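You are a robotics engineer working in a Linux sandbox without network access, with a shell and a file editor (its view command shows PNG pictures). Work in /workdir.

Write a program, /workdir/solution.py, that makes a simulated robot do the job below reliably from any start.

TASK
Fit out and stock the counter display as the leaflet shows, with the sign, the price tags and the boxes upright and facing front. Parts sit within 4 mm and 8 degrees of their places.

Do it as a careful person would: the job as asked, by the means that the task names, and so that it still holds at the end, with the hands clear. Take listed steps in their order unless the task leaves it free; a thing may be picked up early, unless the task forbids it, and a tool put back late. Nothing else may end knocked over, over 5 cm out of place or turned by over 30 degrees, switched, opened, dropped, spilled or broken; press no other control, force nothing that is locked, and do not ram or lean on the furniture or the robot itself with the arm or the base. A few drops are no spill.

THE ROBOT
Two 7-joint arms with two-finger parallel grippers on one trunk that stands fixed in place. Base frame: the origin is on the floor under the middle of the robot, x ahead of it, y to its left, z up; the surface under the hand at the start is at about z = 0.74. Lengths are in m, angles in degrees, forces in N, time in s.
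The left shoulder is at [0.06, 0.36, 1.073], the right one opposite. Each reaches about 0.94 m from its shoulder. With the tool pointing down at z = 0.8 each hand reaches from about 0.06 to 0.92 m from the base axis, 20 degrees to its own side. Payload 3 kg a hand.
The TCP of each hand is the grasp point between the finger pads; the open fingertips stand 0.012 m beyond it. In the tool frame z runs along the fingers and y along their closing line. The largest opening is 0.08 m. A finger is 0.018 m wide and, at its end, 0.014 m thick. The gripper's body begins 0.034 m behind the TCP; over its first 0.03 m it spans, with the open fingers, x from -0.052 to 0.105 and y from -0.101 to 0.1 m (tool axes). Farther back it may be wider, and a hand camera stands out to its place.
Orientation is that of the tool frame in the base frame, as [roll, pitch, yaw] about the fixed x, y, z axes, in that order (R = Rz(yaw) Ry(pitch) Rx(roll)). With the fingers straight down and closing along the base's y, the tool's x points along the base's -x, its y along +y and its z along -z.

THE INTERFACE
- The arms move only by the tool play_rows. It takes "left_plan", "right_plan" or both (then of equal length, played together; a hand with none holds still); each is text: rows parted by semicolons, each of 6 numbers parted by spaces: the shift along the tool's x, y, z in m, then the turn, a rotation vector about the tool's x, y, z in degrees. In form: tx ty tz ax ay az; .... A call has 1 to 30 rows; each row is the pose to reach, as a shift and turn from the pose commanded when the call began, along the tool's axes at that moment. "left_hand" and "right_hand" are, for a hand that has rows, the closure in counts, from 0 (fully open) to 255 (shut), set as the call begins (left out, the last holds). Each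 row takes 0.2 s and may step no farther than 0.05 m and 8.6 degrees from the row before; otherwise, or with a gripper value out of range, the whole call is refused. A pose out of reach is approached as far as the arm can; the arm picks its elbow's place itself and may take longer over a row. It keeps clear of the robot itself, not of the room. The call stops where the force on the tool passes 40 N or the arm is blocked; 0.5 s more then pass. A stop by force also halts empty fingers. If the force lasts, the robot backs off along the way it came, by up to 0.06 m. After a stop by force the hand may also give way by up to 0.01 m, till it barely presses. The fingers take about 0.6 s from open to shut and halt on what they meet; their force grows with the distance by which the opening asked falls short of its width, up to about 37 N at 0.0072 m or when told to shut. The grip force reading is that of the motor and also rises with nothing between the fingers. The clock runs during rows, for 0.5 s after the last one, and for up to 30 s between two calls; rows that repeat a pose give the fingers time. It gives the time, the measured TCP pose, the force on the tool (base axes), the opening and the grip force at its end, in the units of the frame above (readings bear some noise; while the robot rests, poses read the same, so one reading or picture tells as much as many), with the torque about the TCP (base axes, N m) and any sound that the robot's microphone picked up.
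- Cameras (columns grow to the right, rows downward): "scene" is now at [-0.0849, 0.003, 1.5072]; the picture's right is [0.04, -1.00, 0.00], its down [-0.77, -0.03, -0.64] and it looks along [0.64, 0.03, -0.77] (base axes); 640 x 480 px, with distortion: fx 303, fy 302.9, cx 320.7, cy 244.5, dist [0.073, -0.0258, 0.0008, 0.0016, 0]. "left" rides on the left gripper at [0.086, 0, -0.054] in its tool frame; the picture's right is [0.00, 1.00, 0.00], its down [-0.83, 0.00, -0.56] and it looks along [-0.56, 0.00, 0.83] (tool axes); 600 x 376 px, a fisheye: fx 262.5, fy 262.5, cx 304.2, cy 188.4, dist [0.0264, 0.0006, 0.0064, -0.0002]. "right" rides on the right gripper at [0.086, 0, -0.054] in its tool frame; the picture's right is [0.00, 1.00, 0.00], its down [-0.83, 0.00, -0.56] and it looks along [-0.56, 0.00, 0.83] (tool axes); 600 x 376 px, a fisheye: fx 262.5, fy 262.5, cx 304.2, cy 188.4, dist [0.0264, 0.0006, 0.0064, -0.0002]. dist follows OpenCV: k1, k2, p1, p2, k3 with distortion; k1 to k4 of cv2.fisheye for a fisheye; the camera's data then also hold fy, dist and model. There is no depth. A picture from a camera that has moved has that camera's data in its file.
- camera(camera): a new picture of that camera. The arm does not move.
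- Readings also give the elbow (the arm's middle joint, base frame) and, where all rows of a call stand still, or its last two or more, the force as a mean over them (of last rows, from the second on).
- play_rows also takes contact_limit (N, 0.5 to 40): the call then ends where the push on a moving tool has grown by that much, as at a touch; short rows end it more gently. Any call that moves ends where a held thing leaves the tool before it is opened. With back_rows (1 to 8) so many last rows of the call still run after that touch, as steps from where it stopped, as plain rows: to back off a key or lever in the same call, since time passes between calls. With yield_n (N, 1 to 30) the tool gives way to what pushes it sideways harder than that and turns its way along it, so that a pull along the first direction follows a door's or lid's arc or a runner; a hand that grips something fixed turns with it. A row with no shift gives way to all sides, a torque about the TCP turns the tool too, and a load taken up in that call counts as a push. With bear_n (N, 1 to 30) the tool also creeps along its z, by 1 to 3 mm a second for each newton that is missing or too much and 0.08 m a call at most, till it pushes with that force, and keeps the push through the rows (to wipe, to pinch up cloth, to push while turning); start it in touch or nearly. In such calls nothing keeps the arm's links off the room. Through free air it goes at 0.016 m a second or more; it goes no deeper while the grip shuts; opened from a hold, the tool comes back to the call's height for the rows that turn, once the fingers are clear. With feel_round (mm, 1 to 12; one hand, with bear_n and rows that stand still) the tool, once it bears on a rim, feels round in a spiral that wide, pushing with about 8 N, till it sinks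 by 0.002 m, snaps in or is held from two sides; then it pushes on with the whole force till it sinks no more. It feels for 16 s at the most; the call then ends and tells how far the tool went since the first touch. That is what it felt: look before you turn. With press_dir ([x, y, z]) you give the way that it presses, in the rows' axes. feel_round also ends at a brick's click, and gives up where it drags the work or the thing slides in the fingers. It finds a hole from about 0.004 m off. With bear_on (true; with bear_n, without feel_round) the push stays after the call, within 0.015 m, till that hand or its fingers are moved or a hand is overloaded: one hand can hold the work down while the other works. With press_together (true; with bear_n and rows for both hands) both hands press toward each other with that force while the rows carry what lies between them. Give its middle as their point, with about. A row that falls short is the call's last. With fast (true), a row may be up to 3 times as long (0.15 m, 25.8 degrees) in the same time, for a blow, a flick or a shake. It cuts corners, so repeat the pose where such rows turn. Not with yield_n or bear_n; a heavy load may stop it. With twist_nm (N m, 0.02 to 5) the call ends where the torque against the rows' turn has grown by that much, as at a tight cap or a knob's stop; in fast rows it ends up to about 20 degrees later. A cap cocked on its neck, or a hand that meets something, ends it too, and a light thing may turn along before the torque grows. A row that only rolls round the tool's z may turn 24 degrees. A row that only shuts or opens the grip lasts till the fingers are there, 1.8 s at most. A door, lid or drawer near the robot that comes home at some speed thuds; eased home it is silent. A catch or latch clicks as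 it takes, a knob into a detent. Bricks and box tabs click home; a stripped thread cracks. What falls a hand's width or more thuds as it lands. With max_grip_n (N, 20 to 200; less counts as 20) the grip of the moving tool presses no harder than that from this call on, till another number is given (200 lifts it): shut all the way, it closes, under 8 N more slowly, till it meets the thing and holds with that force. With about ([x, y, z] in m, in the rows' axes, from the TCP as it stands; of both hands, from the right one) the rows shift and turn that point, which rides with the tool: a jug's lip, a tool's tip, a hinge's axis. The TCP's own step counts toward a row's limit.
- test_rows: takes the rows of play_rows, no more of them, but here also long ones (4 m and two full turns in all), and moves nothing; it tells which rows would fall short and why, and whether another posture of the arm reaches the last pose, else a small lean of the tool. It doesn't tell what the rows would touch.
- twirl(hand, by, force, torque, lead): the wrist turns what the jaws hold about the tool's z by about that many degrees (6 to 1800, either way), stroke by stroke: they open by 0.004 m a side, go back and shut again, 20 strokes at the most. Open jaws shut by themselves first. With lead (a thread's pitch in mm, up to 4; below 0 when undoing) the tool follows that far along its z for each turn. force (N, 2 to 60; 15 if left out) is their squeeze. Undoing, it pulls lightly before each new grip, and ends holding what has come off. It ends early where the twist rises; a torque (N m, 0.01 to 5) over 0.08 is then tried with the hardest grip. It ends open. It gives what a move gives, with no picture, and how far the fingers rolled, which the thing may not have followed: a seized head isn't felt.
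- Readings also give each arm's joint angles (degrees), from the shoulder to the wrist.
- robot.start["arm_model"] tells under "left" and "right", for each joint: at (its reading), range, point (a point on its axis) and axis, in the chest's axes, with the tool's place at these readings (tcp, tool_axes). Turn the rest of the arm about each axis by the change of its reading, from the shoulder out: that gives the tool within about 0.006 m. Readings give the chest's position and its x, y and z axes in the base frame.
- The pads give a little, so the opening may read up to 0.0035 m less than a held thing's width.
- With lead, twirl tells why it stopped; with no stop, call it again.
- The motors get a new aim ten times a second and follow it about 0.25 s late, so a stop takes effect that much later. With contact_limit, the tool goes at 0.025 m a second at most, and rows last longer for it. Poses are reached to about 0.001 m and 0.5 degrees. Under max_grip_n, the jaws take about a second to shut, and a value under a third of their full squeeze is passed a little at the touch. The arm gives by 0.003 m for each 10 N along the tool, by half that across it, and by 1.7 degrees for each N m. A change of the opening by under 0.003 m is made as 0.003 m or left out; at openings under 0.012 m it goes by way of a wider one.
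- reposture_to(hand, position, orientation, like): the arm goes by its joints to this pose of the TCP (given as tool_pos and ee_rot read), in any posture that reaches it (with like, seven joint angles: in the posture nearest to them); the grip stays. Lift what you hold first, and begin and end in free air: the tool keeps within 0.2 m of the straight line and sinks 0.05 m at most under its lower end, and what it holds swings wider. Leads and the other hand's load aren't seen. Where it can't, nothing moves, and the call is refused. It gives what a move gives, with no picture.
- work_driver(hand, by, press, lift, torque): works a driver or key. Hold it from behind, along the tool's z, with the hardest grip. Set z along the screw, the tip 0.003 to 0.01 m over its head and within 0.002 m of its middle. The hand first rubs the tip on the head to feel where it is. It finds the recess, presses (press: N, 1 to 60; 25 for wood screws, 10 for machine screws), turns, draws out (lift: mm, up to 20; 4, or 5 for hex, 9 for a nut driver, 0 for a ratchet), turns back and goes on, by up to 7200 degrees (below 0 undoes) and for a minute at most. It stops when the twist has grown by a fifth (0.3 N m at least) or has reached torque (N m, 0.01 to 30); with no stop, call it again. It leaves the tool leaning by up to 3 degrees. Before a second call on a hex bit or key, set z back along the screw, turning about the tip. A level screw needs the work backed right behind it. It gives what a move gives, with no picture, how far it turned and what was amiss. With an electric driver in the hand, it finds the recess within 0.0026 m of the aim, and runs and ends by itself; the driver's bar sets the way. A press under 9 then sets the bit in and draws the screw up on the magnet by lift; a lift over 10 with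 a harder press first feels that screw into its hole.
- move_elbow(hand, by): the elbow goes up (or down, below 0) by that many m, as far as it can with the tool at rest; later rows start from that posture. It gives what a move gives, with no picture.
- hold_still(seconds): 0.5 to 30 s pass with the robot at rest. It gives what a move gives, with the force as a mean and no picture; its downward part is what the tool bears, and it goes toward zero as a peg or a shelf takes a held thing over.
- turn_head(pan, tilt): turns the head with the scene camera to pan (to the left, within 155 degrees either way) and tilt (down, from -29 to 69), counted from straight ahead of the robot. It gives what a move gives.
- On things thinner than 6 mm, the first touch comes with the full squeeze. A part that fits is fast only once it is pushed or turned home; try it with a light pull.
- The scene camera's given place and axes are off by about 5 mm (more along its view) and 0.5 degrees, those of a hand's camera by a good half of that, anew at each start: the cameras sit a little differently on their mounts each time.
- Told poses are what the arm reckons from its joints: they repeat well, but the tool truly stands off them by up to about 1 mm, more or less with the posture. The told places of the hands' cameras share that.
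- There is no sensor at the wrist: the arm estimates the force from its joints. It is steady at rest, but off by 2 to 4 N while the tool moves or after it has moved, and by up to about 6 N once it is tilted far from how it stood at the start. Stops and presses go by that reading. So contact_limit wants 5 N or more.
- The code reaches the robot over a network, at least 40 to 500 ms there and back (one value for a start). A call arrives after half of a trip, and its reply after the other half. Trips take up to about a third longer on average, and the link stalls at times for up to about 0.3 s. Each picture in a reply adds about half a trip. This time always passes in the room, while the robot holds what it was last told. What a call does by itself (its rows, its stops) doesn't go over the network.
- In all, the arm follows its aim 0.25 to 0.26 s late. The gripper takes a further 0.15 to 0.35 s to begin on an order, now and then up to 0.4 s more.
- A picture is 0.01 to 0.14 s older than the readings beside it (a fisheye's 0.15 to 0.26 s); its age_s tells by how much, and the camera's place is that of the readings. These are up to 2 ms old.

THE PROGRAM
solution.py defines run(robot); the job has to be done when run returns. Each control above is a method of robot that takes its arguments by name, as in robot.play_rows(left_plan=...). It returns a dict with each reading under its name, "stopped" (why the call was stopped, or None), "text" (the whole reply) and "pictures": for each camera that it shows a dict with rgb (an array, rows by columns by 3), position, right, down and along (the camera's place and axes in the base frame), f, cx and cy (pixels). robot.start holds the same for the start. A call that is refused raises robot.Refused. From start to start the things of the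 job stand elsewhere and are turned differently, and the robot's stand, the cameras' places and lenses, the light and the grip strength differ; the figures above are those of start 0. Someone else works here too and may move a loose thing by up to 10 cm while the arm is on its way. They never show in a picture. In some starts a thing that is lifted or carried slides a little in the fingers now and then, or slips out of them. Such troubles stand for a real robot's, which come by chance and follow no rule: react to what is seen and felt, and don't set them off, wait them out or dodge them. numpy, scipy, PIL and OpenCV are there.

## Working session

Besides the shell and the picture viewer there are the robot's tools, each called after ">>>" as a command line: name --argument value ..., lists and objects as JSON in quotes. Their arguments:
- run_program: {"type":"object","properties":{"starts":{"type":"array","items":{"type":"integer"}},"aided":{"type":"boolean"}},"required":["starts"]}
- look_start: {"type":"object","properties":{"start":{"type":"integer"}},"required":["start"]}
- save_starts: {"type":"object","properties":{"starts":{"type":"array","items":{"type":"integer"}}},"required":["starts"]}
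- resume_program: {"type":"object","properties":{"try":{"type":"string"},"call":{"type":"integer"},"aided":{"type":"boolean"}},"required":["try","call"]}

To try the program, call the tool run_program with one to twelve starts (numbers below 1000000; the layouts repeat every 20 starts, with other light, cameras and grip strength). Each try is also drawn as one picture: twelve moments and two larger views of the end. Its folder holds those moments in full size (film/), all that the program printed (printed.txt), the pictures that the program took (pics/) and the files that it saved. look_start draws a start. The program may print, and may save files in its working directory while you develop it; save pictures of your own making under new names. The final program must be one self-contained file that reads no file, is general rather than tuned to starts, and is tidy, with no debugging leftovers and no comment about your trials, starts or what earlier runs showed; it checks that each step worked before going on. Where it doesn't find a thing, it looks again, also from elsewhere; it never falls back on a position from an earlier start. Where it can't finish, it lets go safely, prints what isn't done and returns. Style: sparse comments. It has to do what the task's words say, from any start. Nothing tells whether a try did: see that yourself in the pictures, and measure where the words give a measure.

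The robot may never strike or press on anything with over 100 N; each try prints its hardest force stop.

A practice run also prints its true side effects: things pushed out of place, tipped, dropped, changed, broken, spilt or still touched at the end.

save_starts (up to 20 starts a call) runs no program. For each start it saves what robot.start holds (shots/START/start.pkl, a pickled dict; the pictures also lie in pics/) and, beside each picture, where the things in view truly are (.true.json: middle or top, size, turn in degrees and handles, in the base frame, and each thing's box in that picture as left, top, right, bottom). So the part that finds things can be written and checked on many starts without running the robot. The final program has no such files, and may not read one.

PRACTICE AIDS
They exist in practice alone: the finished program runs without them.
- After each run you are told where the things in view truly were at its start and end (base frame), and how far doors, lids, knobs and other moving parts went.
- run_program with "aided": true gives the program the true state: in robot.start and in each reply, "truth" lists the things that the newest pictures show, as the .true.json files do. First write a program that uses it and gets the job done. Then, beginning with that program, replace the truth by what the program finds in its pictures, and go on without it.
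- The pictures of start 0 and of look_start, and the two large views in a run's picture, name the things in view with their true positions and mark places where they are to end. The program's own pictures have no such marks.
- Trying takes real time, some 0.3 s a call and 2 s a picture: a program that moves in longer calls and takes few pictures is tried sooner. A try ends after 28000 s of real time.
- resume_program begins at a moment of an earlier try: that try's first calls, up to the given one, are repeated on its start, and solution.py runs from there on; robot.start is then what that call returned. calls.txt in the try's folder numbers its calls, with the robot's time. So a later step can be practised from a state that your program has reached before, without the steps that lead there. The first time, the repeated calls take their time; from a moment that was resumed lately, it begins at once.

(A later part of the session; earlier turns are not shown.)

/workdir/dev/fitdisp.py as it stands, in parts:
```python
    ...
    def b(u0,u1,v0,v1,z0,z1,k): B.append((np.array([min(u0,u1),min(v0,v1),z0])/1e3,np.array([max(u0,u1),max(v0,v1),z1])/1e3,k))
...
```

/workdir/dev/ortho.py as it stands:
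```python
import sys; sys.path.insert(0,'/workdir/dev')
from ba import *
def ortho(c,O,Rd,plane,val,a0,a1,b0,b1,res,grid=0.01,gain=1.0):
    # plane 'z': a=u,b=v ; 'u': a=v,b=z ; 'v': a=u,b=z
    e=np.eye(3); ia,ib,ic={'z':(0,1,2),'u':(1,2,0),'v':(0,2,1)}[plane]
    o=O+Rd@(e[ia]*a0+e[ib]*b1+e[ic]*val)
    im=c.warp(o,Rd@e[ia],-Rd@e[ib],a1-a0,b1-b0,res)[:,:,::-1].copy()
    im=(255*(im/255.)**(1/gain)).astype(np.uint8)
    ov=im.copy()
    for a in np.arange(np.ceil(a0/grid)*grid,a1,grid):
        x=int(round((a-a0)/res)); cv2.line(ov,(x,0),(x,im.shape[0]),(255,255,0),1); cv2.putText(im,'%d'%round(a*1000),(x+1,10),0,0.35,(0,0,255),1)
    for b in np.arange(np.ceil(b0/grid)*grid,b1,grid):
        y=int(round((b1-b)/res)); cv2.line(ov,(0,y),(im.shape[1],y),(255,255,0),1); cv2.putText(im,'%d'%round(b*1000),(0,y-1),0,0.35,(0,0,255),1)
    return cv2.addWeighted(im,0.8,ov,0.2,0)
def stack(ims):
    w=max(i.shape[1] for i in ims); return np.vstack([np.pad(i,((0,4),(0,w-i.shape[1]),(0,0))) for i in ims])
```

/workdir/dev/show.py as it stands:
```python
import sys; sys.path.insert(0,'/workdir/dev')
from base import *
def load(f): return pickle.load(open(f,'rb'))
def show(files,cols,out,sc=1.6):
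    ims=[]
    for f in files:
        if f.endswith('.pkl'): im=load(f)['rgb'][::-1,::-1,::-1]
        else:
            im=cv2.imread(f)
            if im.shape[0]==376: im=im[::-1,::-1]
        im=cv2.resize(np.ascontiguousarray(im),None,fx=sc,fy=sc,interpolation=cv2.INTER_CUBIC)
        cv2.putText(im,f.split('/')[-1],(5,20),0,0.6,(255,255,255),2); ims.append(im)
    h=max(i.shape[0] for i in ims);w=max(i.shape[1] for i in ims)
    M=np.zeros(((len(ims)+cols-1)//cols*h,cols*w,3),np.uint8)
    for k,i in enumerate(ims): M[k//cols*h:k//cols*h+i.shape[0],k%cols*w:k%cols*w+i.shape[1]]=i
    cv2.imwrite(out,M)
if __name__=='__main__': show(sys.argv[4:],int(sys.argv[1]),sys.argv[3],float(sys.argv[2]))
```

>>> run_program --starts '[31,32,33,34,35,36,37,38,39]' --aided true

```text
start 31: the program ran to its end; ended at 45 s after 30 calls; force stops 0; side effects: none; picture: runs/009_start31/film.png
truly, at the start (base frame, m): counter display middle [0.632, 0.096, 0.797], turned -91.0 degrees; white price tag middle [0.373, 0.02, 0.779], turned -90.0 degrees; red price tag middle [0.373, 0.24, 0.779], turned -90.0 degrees; yellow price tag middle [0.373, -0.09, 0.779], turned -90.0 degrees; green price tag middle [0.373, 0.13, 0.779], turned -90.0 degrees; shelf divider middle [0.431, 0.25, 0.784], turned -90.0 degrees; shelf divider middle [0.431, -0.1, 0.784], turned -90.0 degrees; header sign middle [0.431, 0.075, 0.825], turned -90.0 degrees; mini cling film roll middle [0.469, 0.413, 0.767], turned 1.0 degrees; mini cling film roll middle [0.471, 0.501, 0.767], turned -3.0 degrees; mini cling film roll middle [0.473, 0.589, 0.767], turned 0.0 degrees; mini cling film box middle [0.693, 0.387, 0.766], turned 0.0 degrees; mini cling film box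 middle [0.695, 0.462, 0.766], turned -2.0 degrees; mini cling film box middle [0.697, 0.537, 0.766], turned -1.0 degrees; mini cling film box middle [0.698, 0.612, 0.766], turned -3.0 degrees; snack bag roll middle [0.464, -0.256, 0.767], turned -178.0 degrees
truly, at the end (base frame, m): counter display middle [0.632, 0.096, 0.797], turned -91.0 degrees; white price tag middle [0.373, 0.02, 0.779], turned -90.0 degrees; red price tag middle [0.373, 0.24, 0.779], turned -90.0 degrees; yellow price tag middle [0.373, -0.09, 0.779], turned -90.0 degrees; green price tag middle [0.373, 0.13, 0.779], turned -90.0 degrees; shelf divider middle [0.431, 0.25, 0.784], turned -90.0 degrees; shelf divider middle [0.431, -0.1, 0.784], turned -90.0 degrees; header sign middle [0.431, 0.075, 0.825], turned -90.0 degrees; mini cling film roll middle [0.469, 0.413, 0.767], turned 1.0 degrees; mini cling film roll middle [0.471, 0.501, 0.767], turned -3.0 degrees; mini cling film roll middle [0.473, 0.589, 0.767], turned 0.0 degrees; mini cling film box middle [0.693, 0.387, 0.766], turned 0.0 degrees; mini cling film box middle [0.695, 0.462, 0.766], turned -2.0 degrees; mini cling film box middle [0.697, 0.537, 0.766], turned -1.0 degrees; mini cling film box middle [0.698, 0.612, 0.766], turned -3.0 degrees; snack bag roll middle [0.464, -0.256, 0.767], turned -178.0 degrees

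start 32: the program ran to its end; ended at 50 s after 30 calls; force stops 0; side effects: none; picture: runs/009_start32/film.png
truly, at the start (base frame, m): counter display middle [0.65, 0.175, 0.797], turned -87.0 degrees; white price tag middle [0.358, 0.076, 0.779], turned -90.0 degrees; red price tag middle [0.359, 0.296, 0.779], turned -90.0 degrees; yellow price tag middle [0.358, -0.034, 0.779], turned -90.0 degrees; green price tag middle [0.358, 0.186, 0.779], turned -90.0 degrees; shelf divider middle [0.417, 0.305, 0.784], turned -90.0 degrees; shelf divider middle [0.416, -0.045, 0.784], turned -90.0 degrees; header sign middle [0.416, 0.13, 0.825], turned -90.0 degrees; mini cling film roll middle [0.473, 0.517, 0.767], turned 5.0 degrees; mini cling film roll middle [0.468, 0.605, 0.767], turned 1.0 degrees; mini cling film roll middle [0.464, 0.693, 0.767], turned 4.0 degrees; mini cling film box middle [0.699, 0.508, 0.766], turned 4.0 degrees; mini cling film box middle [0.695, 0.583, 0.766], turned 2.0 degrees; mini cling film box middle [0.691, 0.658, 0.766], turned 3.0 degrees; mini cling film box middle [0.687, 0.733, 0.766], turned 1.0 degrees; snack bag roll middle [0.583, -0.156, 0.767], turned -178.0 degrees
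truly, at the end (base frame, m): counter display middle [0.65, 0.175, 0.797], turned -87.0 degrees; white price tag middle [0.358, 0.076, 0.779], turned -90.0 degrees; red price tag middle [0.359, 0.296, 0.779], turned -90.0 degrees; yellow price tag middle [0.358, -0.034, 0.779], turned -90.0 degrees; green price tag middle [0.358, 0.186, 0.779], turned -90.0 degrees; shelf divider middle [0.417, 0.305, 0.784], turned -90.0 degrees; shelf divider middle [0.416, -0.045, 0.784], turned -90.0 degrees; header sign middle [0.416, 0.13, 0.825], turned -90.0 degrees; mini cling film roll middle [0.473, 0.517, 0.767], turned 5.0 degrees; mini cling film roll middle [0.468, 0.605, 0.767], turned 1.0 degrees; mini cling film roll middle [0.464, 0.693, 0.767], turned 4.0 degrees; mini cling film box middle [0.699, 0.508, 0.766], turned 4.0 degrees; mini cling film box middle [0.695, 0.583, 0.766], turned 2.0 degrees; mini cling film box middle [0.691, 0.658, 0.766], turned 3.0 degrees; mini cling film box middle [0.687, 0.733, 0.766], turned 1.0 degrees; snack bag roll middle [0.583, -0.156, 0.767], turned -178.0 degrees

start 33: the program ran to its end; ended at 47 s after 30 calls; force stops 0; side effects: none; picture: runs/009_start33/film.png
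truly, at the start (base frame, m): counter display middle [0.599, 0.038, 0.797], turned -87.0 degrees; white price tag middle [0.298, -0.023, 0.779], turned -90.0 degrees; red price tag middle [0.297, 0.197, 0.779], turned -90.0 degrees; yellow price tag middle [0.298, -0.133, 0.779], turned -90.0 degrees; green price tag middle [0.297, 0.087, 0.779], turned -90.0 degrees; shelf divider middle [0.355, 0.207, 0.784], turned -90.0 degrees; shelf divider middle [0.356, -0.143, 0.784], turned -90.0 degrees; header sign middle [0.356, 0.032, 0.825], turned -90.0 degrees; mini cling film roll middle [0.408, 0.356, 0.767], turned 1.0 degrees; mini cling film roll middle [0.409, 0.444, 0.767], turned -3.0 degrees; mini cling film roll middle [0.41, 0.532, 0.767], turned 0.0 degrees; mini cling film box middle [0.633, 0.333, 0.766], turned 0.0 degrees; mini cling film box middle [0.634, 0.408, 0.766], turned -2.0 degrees; mini cling film box middle [0.635, 0.483, 0.766], turned 0.0 degrees; mini cling film box middle [0.635, 0.558, 0.766], turned -2.0 degrees; snack bag roll middle [0.445, -0.329, 0.767], turned -175.0 degrees
truly, at the end (base frame, m): counter display middle [0.599, 0.038, 0.797], turned -87.0 degrees; white price tag middle [0.298, -0.023, 0.779], turned -90.0 degrees; red price tag middle [0.297, 0.197, 0.779], turned -90.0 degrees; yellow price tag middle [0.298, -0.133, 0.779], turned -90.0 degrees; green price tag middle [0.297, 0.087, 0.779], turned -90.0 degrees; shelf divider middle [0.355, 0.207, 0.784], turned -90.0 degrees; shelf divider middle [0.356, -0.143, 0.784], turned -90.0 degrees; header sign middle [0.356, 0.032, 0.825], turned -90.0 degrees; mini cling film roll middle [0.408, 0.356, 0.767], turned 1.0 degrees; mini cling film roll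 middle [0.409, 0.444, 0.767], turned -3.0 degrees; mini cling film roll middle [0.41, 0.532, 0.767], turned 0.0 degrees; mini cling film box middle [0.633, 0.333, 0.766], turned 0.0 degrees; mini cling film box middle [0.634, 0.408, 0.766], turned -2.0 degrees; mini cling film box middle [0.635, 0.483, 0.766], turned 0.0 degrees; mini cling film box middle [0.635, 0.558, 0.766], turned -2.0 degrees; snack bag roll middle [0.445, -0.329, 0.767], turned -175.0 degrees

start 34: the program ran to its end; ended at 61 s after 30 calls; force stops 0; side effects: none; picture: runs/009_start34/film.png
truly, at the start (base frame, m): counter display middle [0.69, 0.01, 0.797], turned -91.0 degrees; white price tag middle [0.431, -0.029, 0.779], turned -90.0 degrees; red price tag middle [0.431, 0.191, 0.779], turned -90.0 degrees; yellow price tag middle [0.431, -0.139, 0.779], turned -90.0 degrees; green price tag middle [0.431, 0.081, 0.779], turned -90.0 degrees; shelf divider middle [0.489, 0.202, 0.784], turned -90.0 degrees; shelf divider middle [0.489, -0.148, 0.784], turned -90.0 degrees; header sign middle [0.489, 0.027, 0.825], turned -90.0 degrees; mini cling film roll middle [0.515, 0.365, 0.767], turned 1.0 degrees; mini cling film roll middle [0.517, 0.453, 0.767], turned -3.0 degrees; mini cling film roll middle [0.518, 0.541, 0.767], turned 0.0 degrees; mini cling film box middle [0.74, 0.341, 0.766], turned 0.0 degrees; mini cling film box middle [0.741, 0.416, 0.766], turned -2.0 degrees; mini cling film box middle [0.742, 0.491, 0.766], turned 0.0 degrees; mini cling film box middle [0.744, 0.566, 0.766], turned -2.0 degrees; snack bag roll middle [0.528, -0.3, 0.767], turned -179.0 degrees
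truly, at the end (base frame, m): counter display middle [0.69, 0.01, 0.797], turned -91.0 degrees; white price tag middle [0.431, -0.029, 0.779], turned -90.0 degrees; red price tag middle [0.431, 0.191, 0.779], turned -90.0 degrees; yellow price tag middle [0.431, -0.139, 0.779], turned -90.0 degrees; green price tag middle [0.431, 0.081, 0.779], turned -90.0 degrees; shelf divider middle [0.489, 0.202, 0.784], turned -90.0 degrees; shelf divider middle [0.489, -0.148, 0.784], turned -90.0 degrees; header sign middle [0.489, 0.027, 0.825], turned -90.0 degrees; mini cling film roll middle [0.515, 0.365, 0.767], turned 1.0 degrees; mini cling film roll middle [0.517, 0.453, 0.767], turned -3.0 degrees; mini cling film roll middle [0.518, 0.541, 0.767], turned 0.0 degrees; mini cling film box middle [0.74, 0.341, 0.766], turned 0.0 degrees; mini cling film box middle [0.741, 0.416, 0.766], turned -2.0 degrees; mini cling film box middle [0.742, 0.491, 0.766], turned 0.0 degrees; mini cling film box middle [0.744, 0.566, 0.766], turned -2.0 degrees; snack bag roll middle [0.528, -0.3, 0.767], turned -179.0 degrees

start 35: the program ran to its end; ended at 48 s after 30 calls; force stops 0; side effects: none; picture: runs/009_start35/film.png
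truly, at the start (base frame, m): counter display middle [0.587, 0.098, 0.797], turned -91.0 degrees; white price tag middle [0.314, 0.066, 0.779], turned -90.0 degrees; red price tag middle [0.316, 0.286, 0.779], turned -90.0 degrees; yellow price tag middle [0.314, -0.044, 0.779], turned -90.0 degrees; green price tag middle [0.315, 0.176, 0.779], turned -90.0 degrees; shelf divider middle [0.374, 0.296, 0.784], turned -90.0 degrees; shelf divider middle [0.372, -0.054, 0.784], turned -90.0 degrees; header sign middle [0.373, 0.121, 0.825], turned -90.0 degrees; mini cling film roll middle [0.424, 0.457, 0.767], turned 0.0 degrees; mini cling film roll middle [0.427, 0.545, 0.767], turned -4.0 degrees; mini cling film roll middle [0.43, 0.633, 0.767], turned -1.0 degrees; mini cling film box middle [0.648, 0.428, 0.766], turned -1.0 degrees; mini cling film box middle [0.651, 0.503, 0.766], turned -3.0 degrees; mini cling film box middle [0.653, 0.578, 0.766], turned -2.0 degrees; mini cling film box middle [0.656, 0.653, 0.766], turned -4.0 degrees; snack bag roll middle [0.41, -0.22, 0.767], turned -176.0 degrees
truly, at the end (base frame, m): counter display middle [0.587, 0.098, 0.797], turned -91.0 degrees; white price tag middle [0.314, 0.066, 0.779], turned -90.0 degrees; red price tag middle [0.316, 0.286, 0.779], turned -90.0 degrees; yellow price tag middle [0.314, -0.044, 0.779], turned -90.0 degrees; green price tag middle [0.315, 0.176, 0.779], turned -90.0 degrees; shelf divider middle [0.374, 0.296, 0.784], turned -90.0 degrees; shelf divider middle [0.372, -0.054, 0.784], turned -90.0 degrees; header sign middle [0.373, 0.121, 0.825], turned -90.0 degrees; mini cling film roll middle [0.424, 0.457, 0.767], turned 0.0 degrees; mini cling film roll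 middle [0.427, 0.545, 0.767], turned -4.0 degrees; mini cling film roll middle [0.43, 0.633, 0.767], turned -1.0 degrees; mini cling film box middle [0.648, 0.428, 0.766], turned -1.0 degrees; mini cling film box middle [0.651, 0.503, 0.766], turned -3.0 degrees; mini cling film box middle [0.653, 0.578, 0.766], turned -2.0 degrees; mini cling film box middle [0.656, 0.653, 0.766], turned -4.0 degrees; snack bag roll middle [0.41, -0.22, 0.767], turned -176.0 degrees

start 36: the program ran to its end; ended at 45 s after 30 calls; force stops 0; side effects: none; picture: runs/009_start36/film.png
truly, at the start (base frame, m): counter display middle [0.635, 0.084, 0.797], turned -92.0 degrees; white price tag middle [0.354, 0.019, 0.779], turned -88.0 degrees; red price tag middle [0.347, 0.239, 0.779], turned -88.0 degrees; yellow price tag middle [0.357, -0.091, 0.779], turned -88.0 degrees; green price tag middle [0.35, 0.129, 0.779], turned -88.0 degrees; shelf divider middle [0.404, 0.251, 0.784], turned -88.0 degrees; shelf divider middle [0.415, -0.099, 0.784], turned -88.0 degrees; header sign middle [0.41, 0.076, 0.825], turned -88.0 degrees; mini cling film roll middle [0.465, 0.418, 0.767], turned 1.0 degrees; mini cling film roll middle [0.467, 0.506, 0.767], turned -3.0 degrees; mini cling film roll middle [0.469, 0.594, 0.767], turned 0.0 degrees; mini cling film box middle [0.689, 0.392, 0.766], turned 0.0 degrees; mini cling film box middle [0.691, 0.467, 0.766], turned -2.0 degrees; mini cling film box middle [0.693, 0.542, 0.766], turned -1.0 degrees; mini cling film box middle [0.695, 0.617, 0.766], turned -3.0 degrees; snack bag roll middle [0.478, -0.269, 0.767], turned -177.0 degrees
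truly, at the end (base frame, m): counter display middle [0.635, 0.084, 0.797], turned -92.0 degrees; white price tag middle [0.354, 0.019, 0.779], turned -88.0 degrees; red price tag middle [0.347, 0.239, 0.779], turned -88.0 degrees; yellow price tag middle [0.357, -0.091, 0.779], turned -88.0 degrees; green price tag middle [0.35, 0.129, 0.779], turned -88.0 degrees; shelf divider middle [0.404, 0.251, 0.784], turned -88.0 degrees; shelf divider middle [0.415, -0.099, 0.784], turned -88.0 degrees; header sign middle [0.41, 0.076, 0.825], turned -88.0 degrees; mini cling film roll middle [0.465, 0.418, 0.767], turned 1.0 degrees; mini cling film roll middle [0.467, 0.506, 0.767], turned -3.0 degrees; mini cling film roll middle [0.469, 0.594, 0.767], turned 0.0 degrees; mini cling film box middle [0.689, 0.392, 0.766], turned 0.0 degrees; mini cling film box middle [0.691, 0.467, 0.766], turned -2.0 degrees; mini cling film box middle [0.693, 0.542, 0.766], turned -1.0 degrees; mini cling film box middle [0.695, 0.617, 0.766], turned -3.0 degrees; snack bag roll middle [0.478, -0.269, 0.767], turned -177.0 degrees

start 37: the program ran to its end; ended at 52 s after 30 calls; force stops 0; side effects: none; picture: runs/009_start37/film.png
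truly, at the start (base frame, m): counter display middle [0.59, 0.028, 0.797], turned -93.0 degrees; white price tag middle [0.311, -0.03, 0.779], turned -90.0 degrees; red price tag middle [0.312, 0.19, 0.779], turned -90.0 degrees; yellow price tag middle [0.31, -0.14, 0.779], turned -90.0 degrees; green price tag middle [0.311, 0.08, 0.779], turned -90.0 degrees; shelf divider middle [0.37, 0.2, 0.784], turned -90.0 degrees; shelf divider middle [0.368, -0.15, 0.784], turned -90.0 degrees; header sign middle [0.369, 0.025, 0.825], turned -90.0 degrees; mini cling film roll middle [0.422, 0.351, 0.767], turned 5.0 degrees; mini cling film roll middle [0.417, 0.439, 0.767], turned 1.0 degrees; mini cling film roll middle [0.412, 0.527, 0.767], turned 4.0 degrees; mini cling film box middle [0.648, 0.343, 0.766], turned 4.0 degrees; mini cling film box middle [0.643, 0.418, 0.766], turned 2.0 degrees; mini cling film box middle [0.639, 0.493, 0.766], turned 4.0 degrees; mini cling film box middle [0.635, 0.568, 0.766], turned 2.0 degrees; snack bag roll middle [0.463, -0.305, 0.767], turned 178.0 degrees
truly, at the end (base frame, m): counter display middle [0.59, 0.028, 0.797], turned -93.0 degrees; white price tag middle [0.311, -0.03, 0.779], turned -90.0 degrees; red price tag middle [0.312, 0.19, 0.779], turned -90.0 degrees; yellow price tag middle [0.31, -0.14, 0.779], turned -90.0 degrees; green price tag middle [0.311, 0.08, 0.779], turned -90.0 degrees; shelf divider middle [0.37, 0.2, 0.784], turned -90.0 degrees; shelf divider middle [0.368, -0.15, 0.784], turned -90.0 degrees; header sign middle [0.369, 0.025, 0.825], turned -90.0 degrees; mini cling film roll middle [0.422, 0.351, 0.767], turned 5.0 degrees; mini cling film roll middle [0.417, 0.439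, 0.767], turned 1.0 degrees; mini cling film roll middle [0.412, 0.527, 0.767], turned 4.0 degrees; mini cling film box middle [0.648, 0.343, 0.766], turned 4.0 degrees; mini cling film box middle [0.643, 0.418, 0.766], turned 2.0 degrees; mini cling film box middle [0.639, 0.493, 0.766], turned 4.0 degrees; mini cling film box middle [0.635, 0.568, 0.766], turned 2.0 degrees; snack bag roll middle [0.463, -0.305, 0.767], turned 178.0 degrees

start 38: the program ran to its end; ended at 49 s after 30 calls; force stops 0; side effects: none; picture: runs/009_start38/film.png
truly, at the start (base frame, m): counter display middle [0.591, 0.157, 0.797], turned -93.0 degrees; white price tag middle [0.323, 0.12, 0.779], turned -90.0 degrees; red price tag middle [0.323, 0.34, 0.779], turned -90.0 degrees; yellow price tag middle [0.323, 0.01, 0.779], turned -90.0 degrees; green price tag middle [0.323, 0.23, 0.779], turned -90.0 degrees; shelf divider middle [0.381, 0.35, 0.784], turned -90.0 degrees; shelf divider middle [0.381, 0.0, 0.784], turned -90.0 degrees; header sign middle [0.381, 0.175, 0.825], turned -90.0 degrees; mini cling film roll middle [0.425, 0.507, 0.767], turned 6.0 degrees; mini cling film roll middle [0.419, 0.595, 0.767], turned 2.0 degrees; mini cling film roll middle [0.412, 0.683, 0.767], turned 5.0 degrees; mini cling film box middle [0.651, 0.504, 0.766], turned 5.0 degrees; mini cling film box middle [0.646, 0.578, 0.766], turned 3.0 degrees; mini cling film box middle [0.64, 0.653, 0.766], turned 5.0 degrees; mini cling film box middle [0.634, 0.728, 0.766], turned 3.0 degrees; snack bag roll middle [0.462, -0.16, 0.767], turned 178.0 degrees
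truly, at the end (base frame, m): counter display middle [0.591, 0.157, 0.797], turned -93.0 degrees; white price tag middle [0.323, 0.12, 0.779], turned -90.0 degrees; red price tag middle [0.323, 0.34, 0.779], turned -90.0 degrees; yellow price tag middle [0.323, 0.01, 0.779], turned -90.0 degrees; green price tag middle [0.323, 0.23, 0.779], turned -90.0 degrees; shelf divider middle [0.381, 0.35, 0.784], turned -90.0 degrees; shelf divider middle [0.381, 0.0, 0.784], turned -90.0 degrees; header sign middle [0.381, 0.175, 0.825], turned -90.0 degrees; mini cling film roll middle [0.425, 0.507, 0.767], turned 6.0 degrees; mini cling film roll middle [0.419, 0.595, 0.767], turned 2.0 degrees; mini cling film roll middle [0.412, 0.683, 0.767], turned 5.0 degrees; mini cling film box middle [0.651, 0.504, 0.766], turned 5.0 degrees; mini cling film box middle [0.646, 0.578, 0.766], turned 3.0 degrees; mini cling film box middle [0.64, 0.653, 0.766], turned 5.0 degrees; mini cling film box middle [0.634, 0.728, 0.766], turned 3.0 degrees; snack bag roll middle [0.462, -0.16, 0.767], turned 178.0 degrees

start 39: the program ran to its end; ended at 59 s after 30 calls; force stops 0; side effects: none; picture: runs/009_start39/film.png
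truly, at the start (base frame, m): counter display middle [0.706, 0.05, 0.797], turned -91.0 degrees; white price tag middle [0.433, -0.024, 0.779], turned -83.0 degrees; red price tag middle [0.408, 0.194, 0.779], turned -83.0 degrees; yellow price tag middle [0.446, -0.134, 0.779], turned -83.0 degrees; green price tag middle [0.421, 0.085, 0.779], turned -83.0 degrees; shelf divider middle [0.465, 0.211, 0.784], turned -83.0 degrees; shelf divider middle [0.505, -0.137, 0.784], turned -83.0 degrees; header sign middle [0.485, 0.037, 0.825], turned -83.0 degrees; mini cling film roll middle [0.515, 0.374, 0.767], turned 2.0 degrees; mini cling film roll middle [0.515, 0.462, 0.767], turned -2.0 degrees; mini cling film roll middle [0.515, 0.55, 0.767], turned 1.0 degrees; mini cling film box middle [0.74, 0.353, 0.766], turned 1.0 degrees; mini cling film box middle [0.74, 0.428, 0.766], turned -1.0 degrees; mini cling film box middle [0.74, 0.503, 0.766], turned 0.0 degrees; mini cling film box middle [0.74, 0.578, 0.766], turned -2.0 degrees; snack bag roll middle [0.566, -0.327, 0.767], turned -179.0 degrees
truly, at the end (base frame, m): counter display middle [0.706, 0.05, 0.797], turned -91.0 degrees; white price tag middle [0.433, -0.024, 0.779], turned -83.0 degrees; red price tag middle [0.408, 0.194, 0.779], turned -83.0 degrees; yellow price tag middle [0.446, -0.134, 0.779], turned -83.0 degrees; green price tag middle [0.421, 0.085, 0.779], turned -83.0 degrees; shelf divider middle [0.465, 0.211, 0.784], turned -83.0 degrees; shelf divider middle [0.505, -0.137, 0.784], turned -83.0 degrees; header sign middle [0.485, 0.037, 0.825], turned -83.0 degrees; mini cling film roll middle [0.515, 0.374, 0.767], turned 2.0 degrees; mini cling film roll middle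 [0.515, 0.462, 0.767], turned -2.0 degrees; mini cling film roll middle [0.515, 0.55, 0.767], turned 1.0 degrees; mini cling film box middle [0.74, 0.353, 0.766], turned 1.0 degrees; mini cling film box middle [0.74, 0.428, 0.766], turned -1.0 degrees; mini cling film box middle [0.74, 0.503, 0.766], turned 0.0 degrees; mini cling film box middle [0.74, 0.578, 0.766], turned -2.0 degrees; snack bag roll middle [0.566, -0.327, 0.767], turned -179.0 degrees
```

```bash
cd /workdir; mkdir -p data; for i in $(seq 20 39); do ln -sfn $(realpath runs/00[789]_start$i) data/$((i-20)); done
python3 -c "
import sys; sys.path.insert(0,'dev')
from show import *
ims=[]
for i in range(20):
    p=load('data/%d/leaflet.pkl'%i); ims.append(p['rgb'][::-1,::-1,::-1][55:325,110:490])
cv2.imwrite('tmp/a.png',np.vstack([np.hstack(ims[k:k+5]) for k in range(0,20,5)]))
ims=[load('data/%d/scene.pkl'%i)['rgb'][90:350,60:560,::-1] for i in (0,2,7,12,14,18)]
cv2.imwrite('tmp/b.png',np.vstack([np.hstack(ims[k:k+3]) for k in range(0,6,3)]))
"
```

```text
(no output)
```

View /workdir/tmp/a.png

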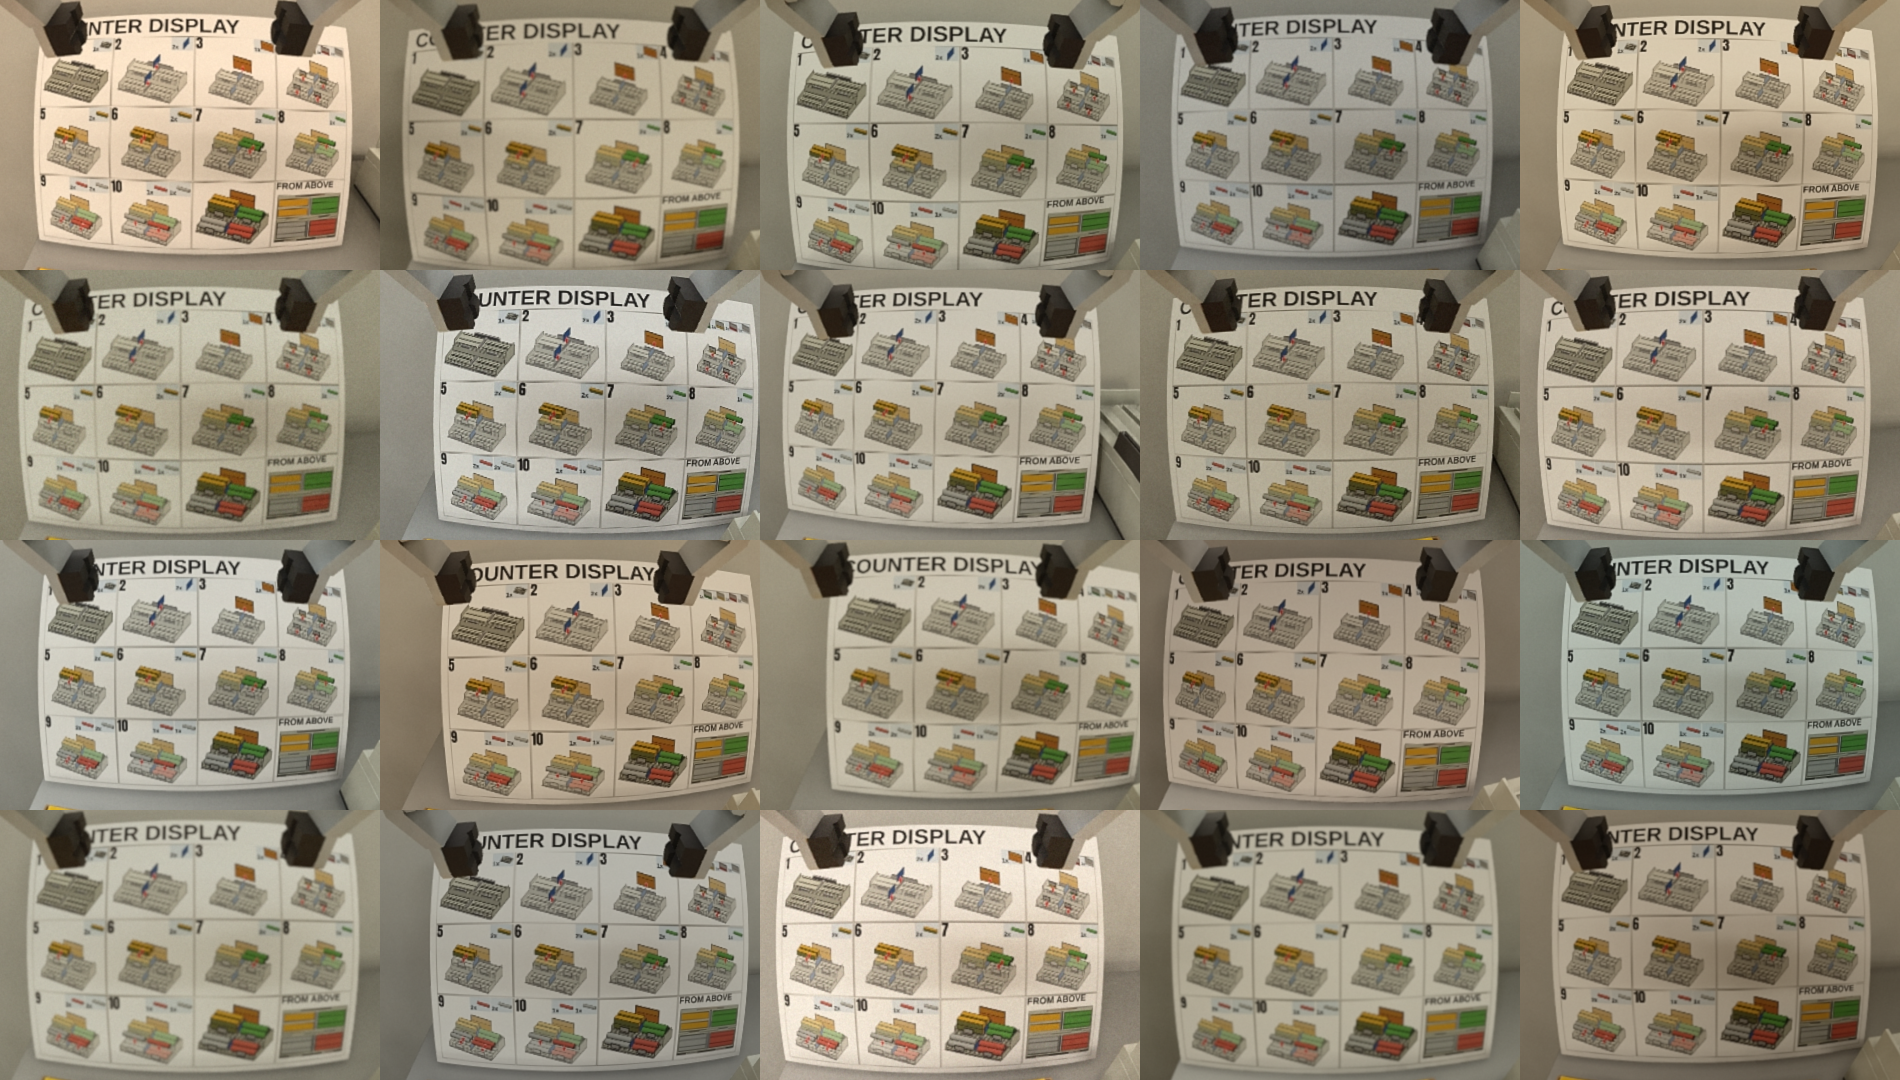

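View /workdir/tmp/b.png

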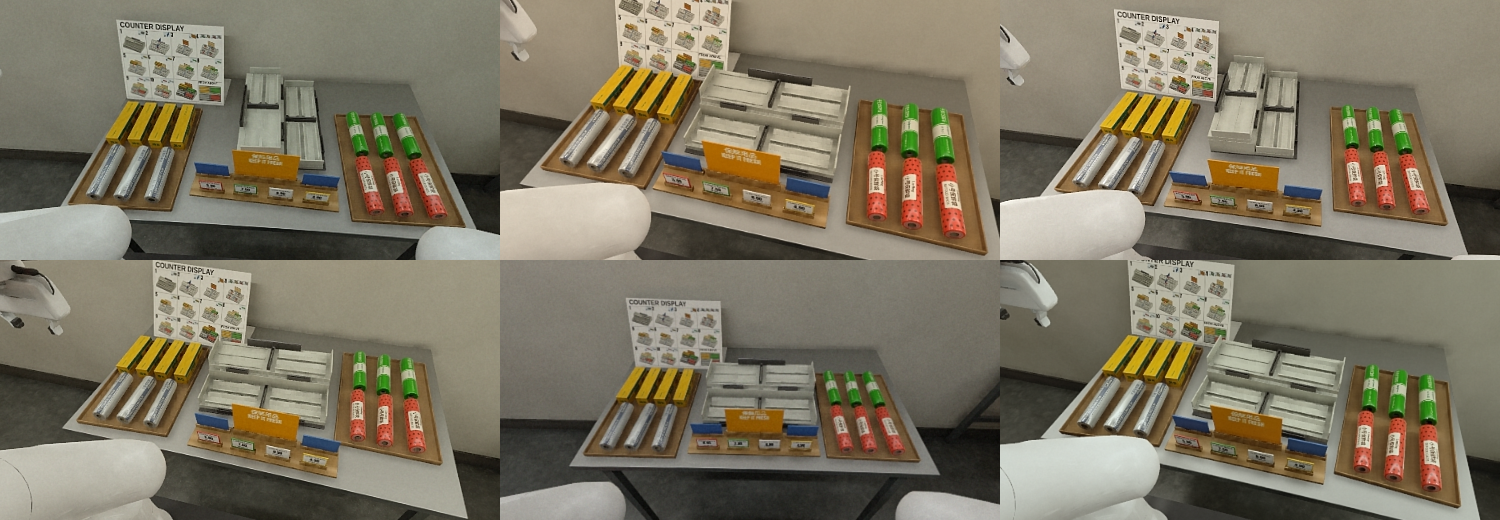

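```bash
cd /workdir && ls -la . dev data/0 && cat dev/base.py
```

```text
lrwxrwxrwx 1 agent agent   25 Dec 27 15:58 data/0 -> /workdir/runs/007_start20

.:
total 48
drwxr-xr-x  9 agent agent 4096 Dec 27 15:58 .
drwxr-xr-x 22 root  root  4096 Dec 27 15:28 ..
drwxr-xr-x  2 agent agent 4096 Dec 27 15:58 data
drwxr-xr-x  2 agent agent 4096 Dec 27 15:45 dev
drwxr-xr-x  2 agent agent 4096 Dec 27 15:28 pics
drwxr-xr-x 27 agent agent 4096 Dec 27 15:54 runs
drwxr-xr-x 22 agent agent 4096 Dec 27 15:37 shots
-rw-r--r--  1 agent agent 6123 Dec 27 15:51 solution.py
drwxr-xr-x  3 agent agent 4096 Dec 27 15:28 start0
drwxr-xr-x  2 agent agent 4096 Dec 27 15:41 tmp

dev:
total 14752
drwxr-xr-x 2 agent agent     4096 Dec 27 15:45 .
drwxr-xr-x 9 agent agent     4096 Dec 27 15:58 ..
-rw-r--r-- 1 agent agent     1983 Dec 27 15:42 ba.py
-rw-r--r-- 1 agent agent     4637 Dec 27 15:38 base.py
-rw-r--r-- 1 agent agent      276 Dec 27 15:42 cal4.pkl
-rw-r--r-- 1 agent agent 15057518 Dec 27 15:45 fit4.pkl
-rw-r--r-- 1 agent agent     5716 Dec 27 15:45 fitdisp.py
-rw-r--r-- 1 agent agent      684 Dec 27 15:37 mont.py
-rw-r--r-- 1 agent agent     1003 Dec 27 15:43 ortho.py
-rw-r--r-- 1 agent agent      853 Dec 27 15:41 show.py
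import numpy as np, cv2, pickle
from scipy.spatial.transform import Rotation as Rot

def rpy(r): return Rot.from_euler('xyz', r, degrees=True).as_matrix()
def rotz(a): return Rot.from_euler('z', a, degrees=True).as_matrix()
def roty(a): return Rot.from_euler('y', a, degrees=True).as_matrix()
def rotx(a): return Rot.from_euler('x', a, degrees=True).as_matrix()
DOWN = np.diag([-1., 1., -1.])

class Cam:
    def __init__(s, p):
        s.p = p; s.rgb = p.get('rgb'); s.o = np.array(p['position'], float)
        R = np.array([p['right'], p['down'], p['along']], float).T
        u, _, v = np.linalg.svd(R); s.R = u @ v
        s.K = np.array([[p['f'], 0, p['cx']], [0, p.get('fy', p['f']), p['cy']], [0, 0, 1.]])
        s.d = np.array(p['dist'], float); s.fish = p['model'] == 'fisheye'
    def project(s, P):
        P = np.asarray(P, float); q = (P.reshape(-1, 3) - s.o) @ s.R
        if s.fish:
            r = np.hypot(q[:, 0], q[:, 1]) + 1e-12; t = np.arctan2(r, q[:, 2]); t2 = t * t
            td = t * (1 + t2 * (s.d[0] + t2 * (s.d[1] + t2 * (s.d[2] + t2 * s.d[3]))))
            xy = q[:, :2] * (td / r)[:, None]
        else:
            z = np.maximum(q[:, 2], 1e-3); x, y = q[:, 0] / z, q[:, 1] / z; r2 = np.minimum(x * x + y * y, 2.5)
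            k = 1 + r2 * (s.d[0] + r2 * (s.d[1] + r2 * s.d[4]))
            xy = np.c_[x * k + 2 * s.d[2] * x * y + s.d[3] * (r2 + 2 * x * x), y * k + s.d[2] * (r2 + 2 * y * y) + 2 * s.d[3] * x * y]
        return (xy * [s.K[0, 0], s.K[1, 1]] + s.K[:2, 2]).reshape(P.shape[:-1] + (2,))
    def rays(s, uv):
        uv = np.asarray(uv, float).reshape(-1, 2)
        if s.fish:
            xy = (uv - s.K[:2, 2]) / [s.K[0, 0], s.K[1, 1]]; td = np.hypot(*xy.T) + 1e-12; t = td.copy()
            for _ in range(12):
                t2 = t * t; t = td / (1 + t2 * (s.d[0] + t2 * (s.d[1] + t2 * (s.d[2] + t2 * s.d[3]))))
            q = np.c_[xy * (np.sin(t) / td)[:, None], np.cos(t)]
        else:
            xy = cv2.undistortPoints(uv.reshape(-1, 1, 2), s.K, s.d).reshape(-1, 2)
            q = np.c_[xy, np.ones(len(xy))]; q /= np.linalg.norm(q, axis=1)[:, None]
        return q @ s.R.T
    def on_z(s, uv, z):
        d = s.rays(uv); return s.o + d * ((z - s.o[2]) / d[:, 2])[:, None]
    def warp(s, o, ex, ey, w, h, res, interp=cv2.INTER_CUBIC):
        i, j = np.meshgrid(np.arange(int(w / res)), np.arange(int(h / res)))
        P = np.array(o) + i[..., None] * res * np.array(ex) + j[..., None] * res * np.array(ey)
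        uv = s.project(P).astype(np.float32)
        return cv2.remap(s.rgb, uv[..., 0], uv[..., 1], interp)

class Bot:
    def __init__(s, robot):
        s.r = robot; s.last = robot.start; s.log = []
    def pose(s, h):
        return np.array(s.last[h + '_tool_pos'], float), rpy(s.last[h + '_ee_rot'])
    def rows(s, h, way, step=0.04, turn=7.0):
        p0, R0 = s.pose(h); p, R = p0, R0; out = []
        for q, Q in way:
            q = np.array(q, float); w = Rot.from_matrix(R.T @ Q).as_rotvec()
            n = max(1, int(np.ceil(max(np.linalg.norm(q - p) / step, np.degrees(np.linalg.norm(w)) / turn))))
            for k in range(1, n + 1):
                pk = p + (q - p) * k / n; Rk = R @ Rot.from_rotvec(w * k / n).as_matrix()
                out.append(np.r_[R0.T @ (pk - p0), Rot.from_matrix(R0.T @ Rk).as_rotvec(degrees=True)])
            p, R = q, Q
        return out
    def go(s, h, way, grip=None, step=0.04, turn=7.0, **kw):
        rows = s.rows(h, way, step, turn)
        assert len(rows) <= 30, len(rows)
        kw[h + '_plan'] = '; '.join(' '.join('%.5f' % v for v in r) for r in rows)
        if grip is not None: kw[h + '_hand'] = int(grip)
        s.last = s.r.play_rows(**kw)
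        p, R = s.pose(h)
        print(h, 'to', np.round(way[-1][0], 4), 'err mm', np.round((p - way[-1][0]) * 1000, 1), 'deg', np.round(Rot.from_matrix(R.T @ way[-1][1]).as_rotvec(degrees=True), 1), s.last['stopped'], s.last[h + '_ft_force'], s.last[h + '_joint angles'], s.last[h+'_opening'], 't', s.last['t'])
        return s.last
    def shot(s, c, name=None):
        r = s.r.camera(camera=c); p = r['pictures'][c]
        if name: pickle.dump(dict(p, state={k: v for k, v in s.last.items() if k != 'pictures'}, truth=r.get('truth')), open(name + '.pkl', 'wb'))
        return Cam(p)
CAM_P = np.array([0.086, 0, -0.054]); CAM_A = np.array([-0.563, 0, 0.8264])
def view(target, dist, yaw, pitch_down):
    """Tool pose whose camera looks at target; yaw = heading of view; pitch_down = degrees below the horizontal."""
    R = rotz(yaw) @ roty(pitch_down - 55.73) @ DOWN
    c = np.array(target) - dist * (R @ CAM_A)
    return c - R @ CAM_P, R
```

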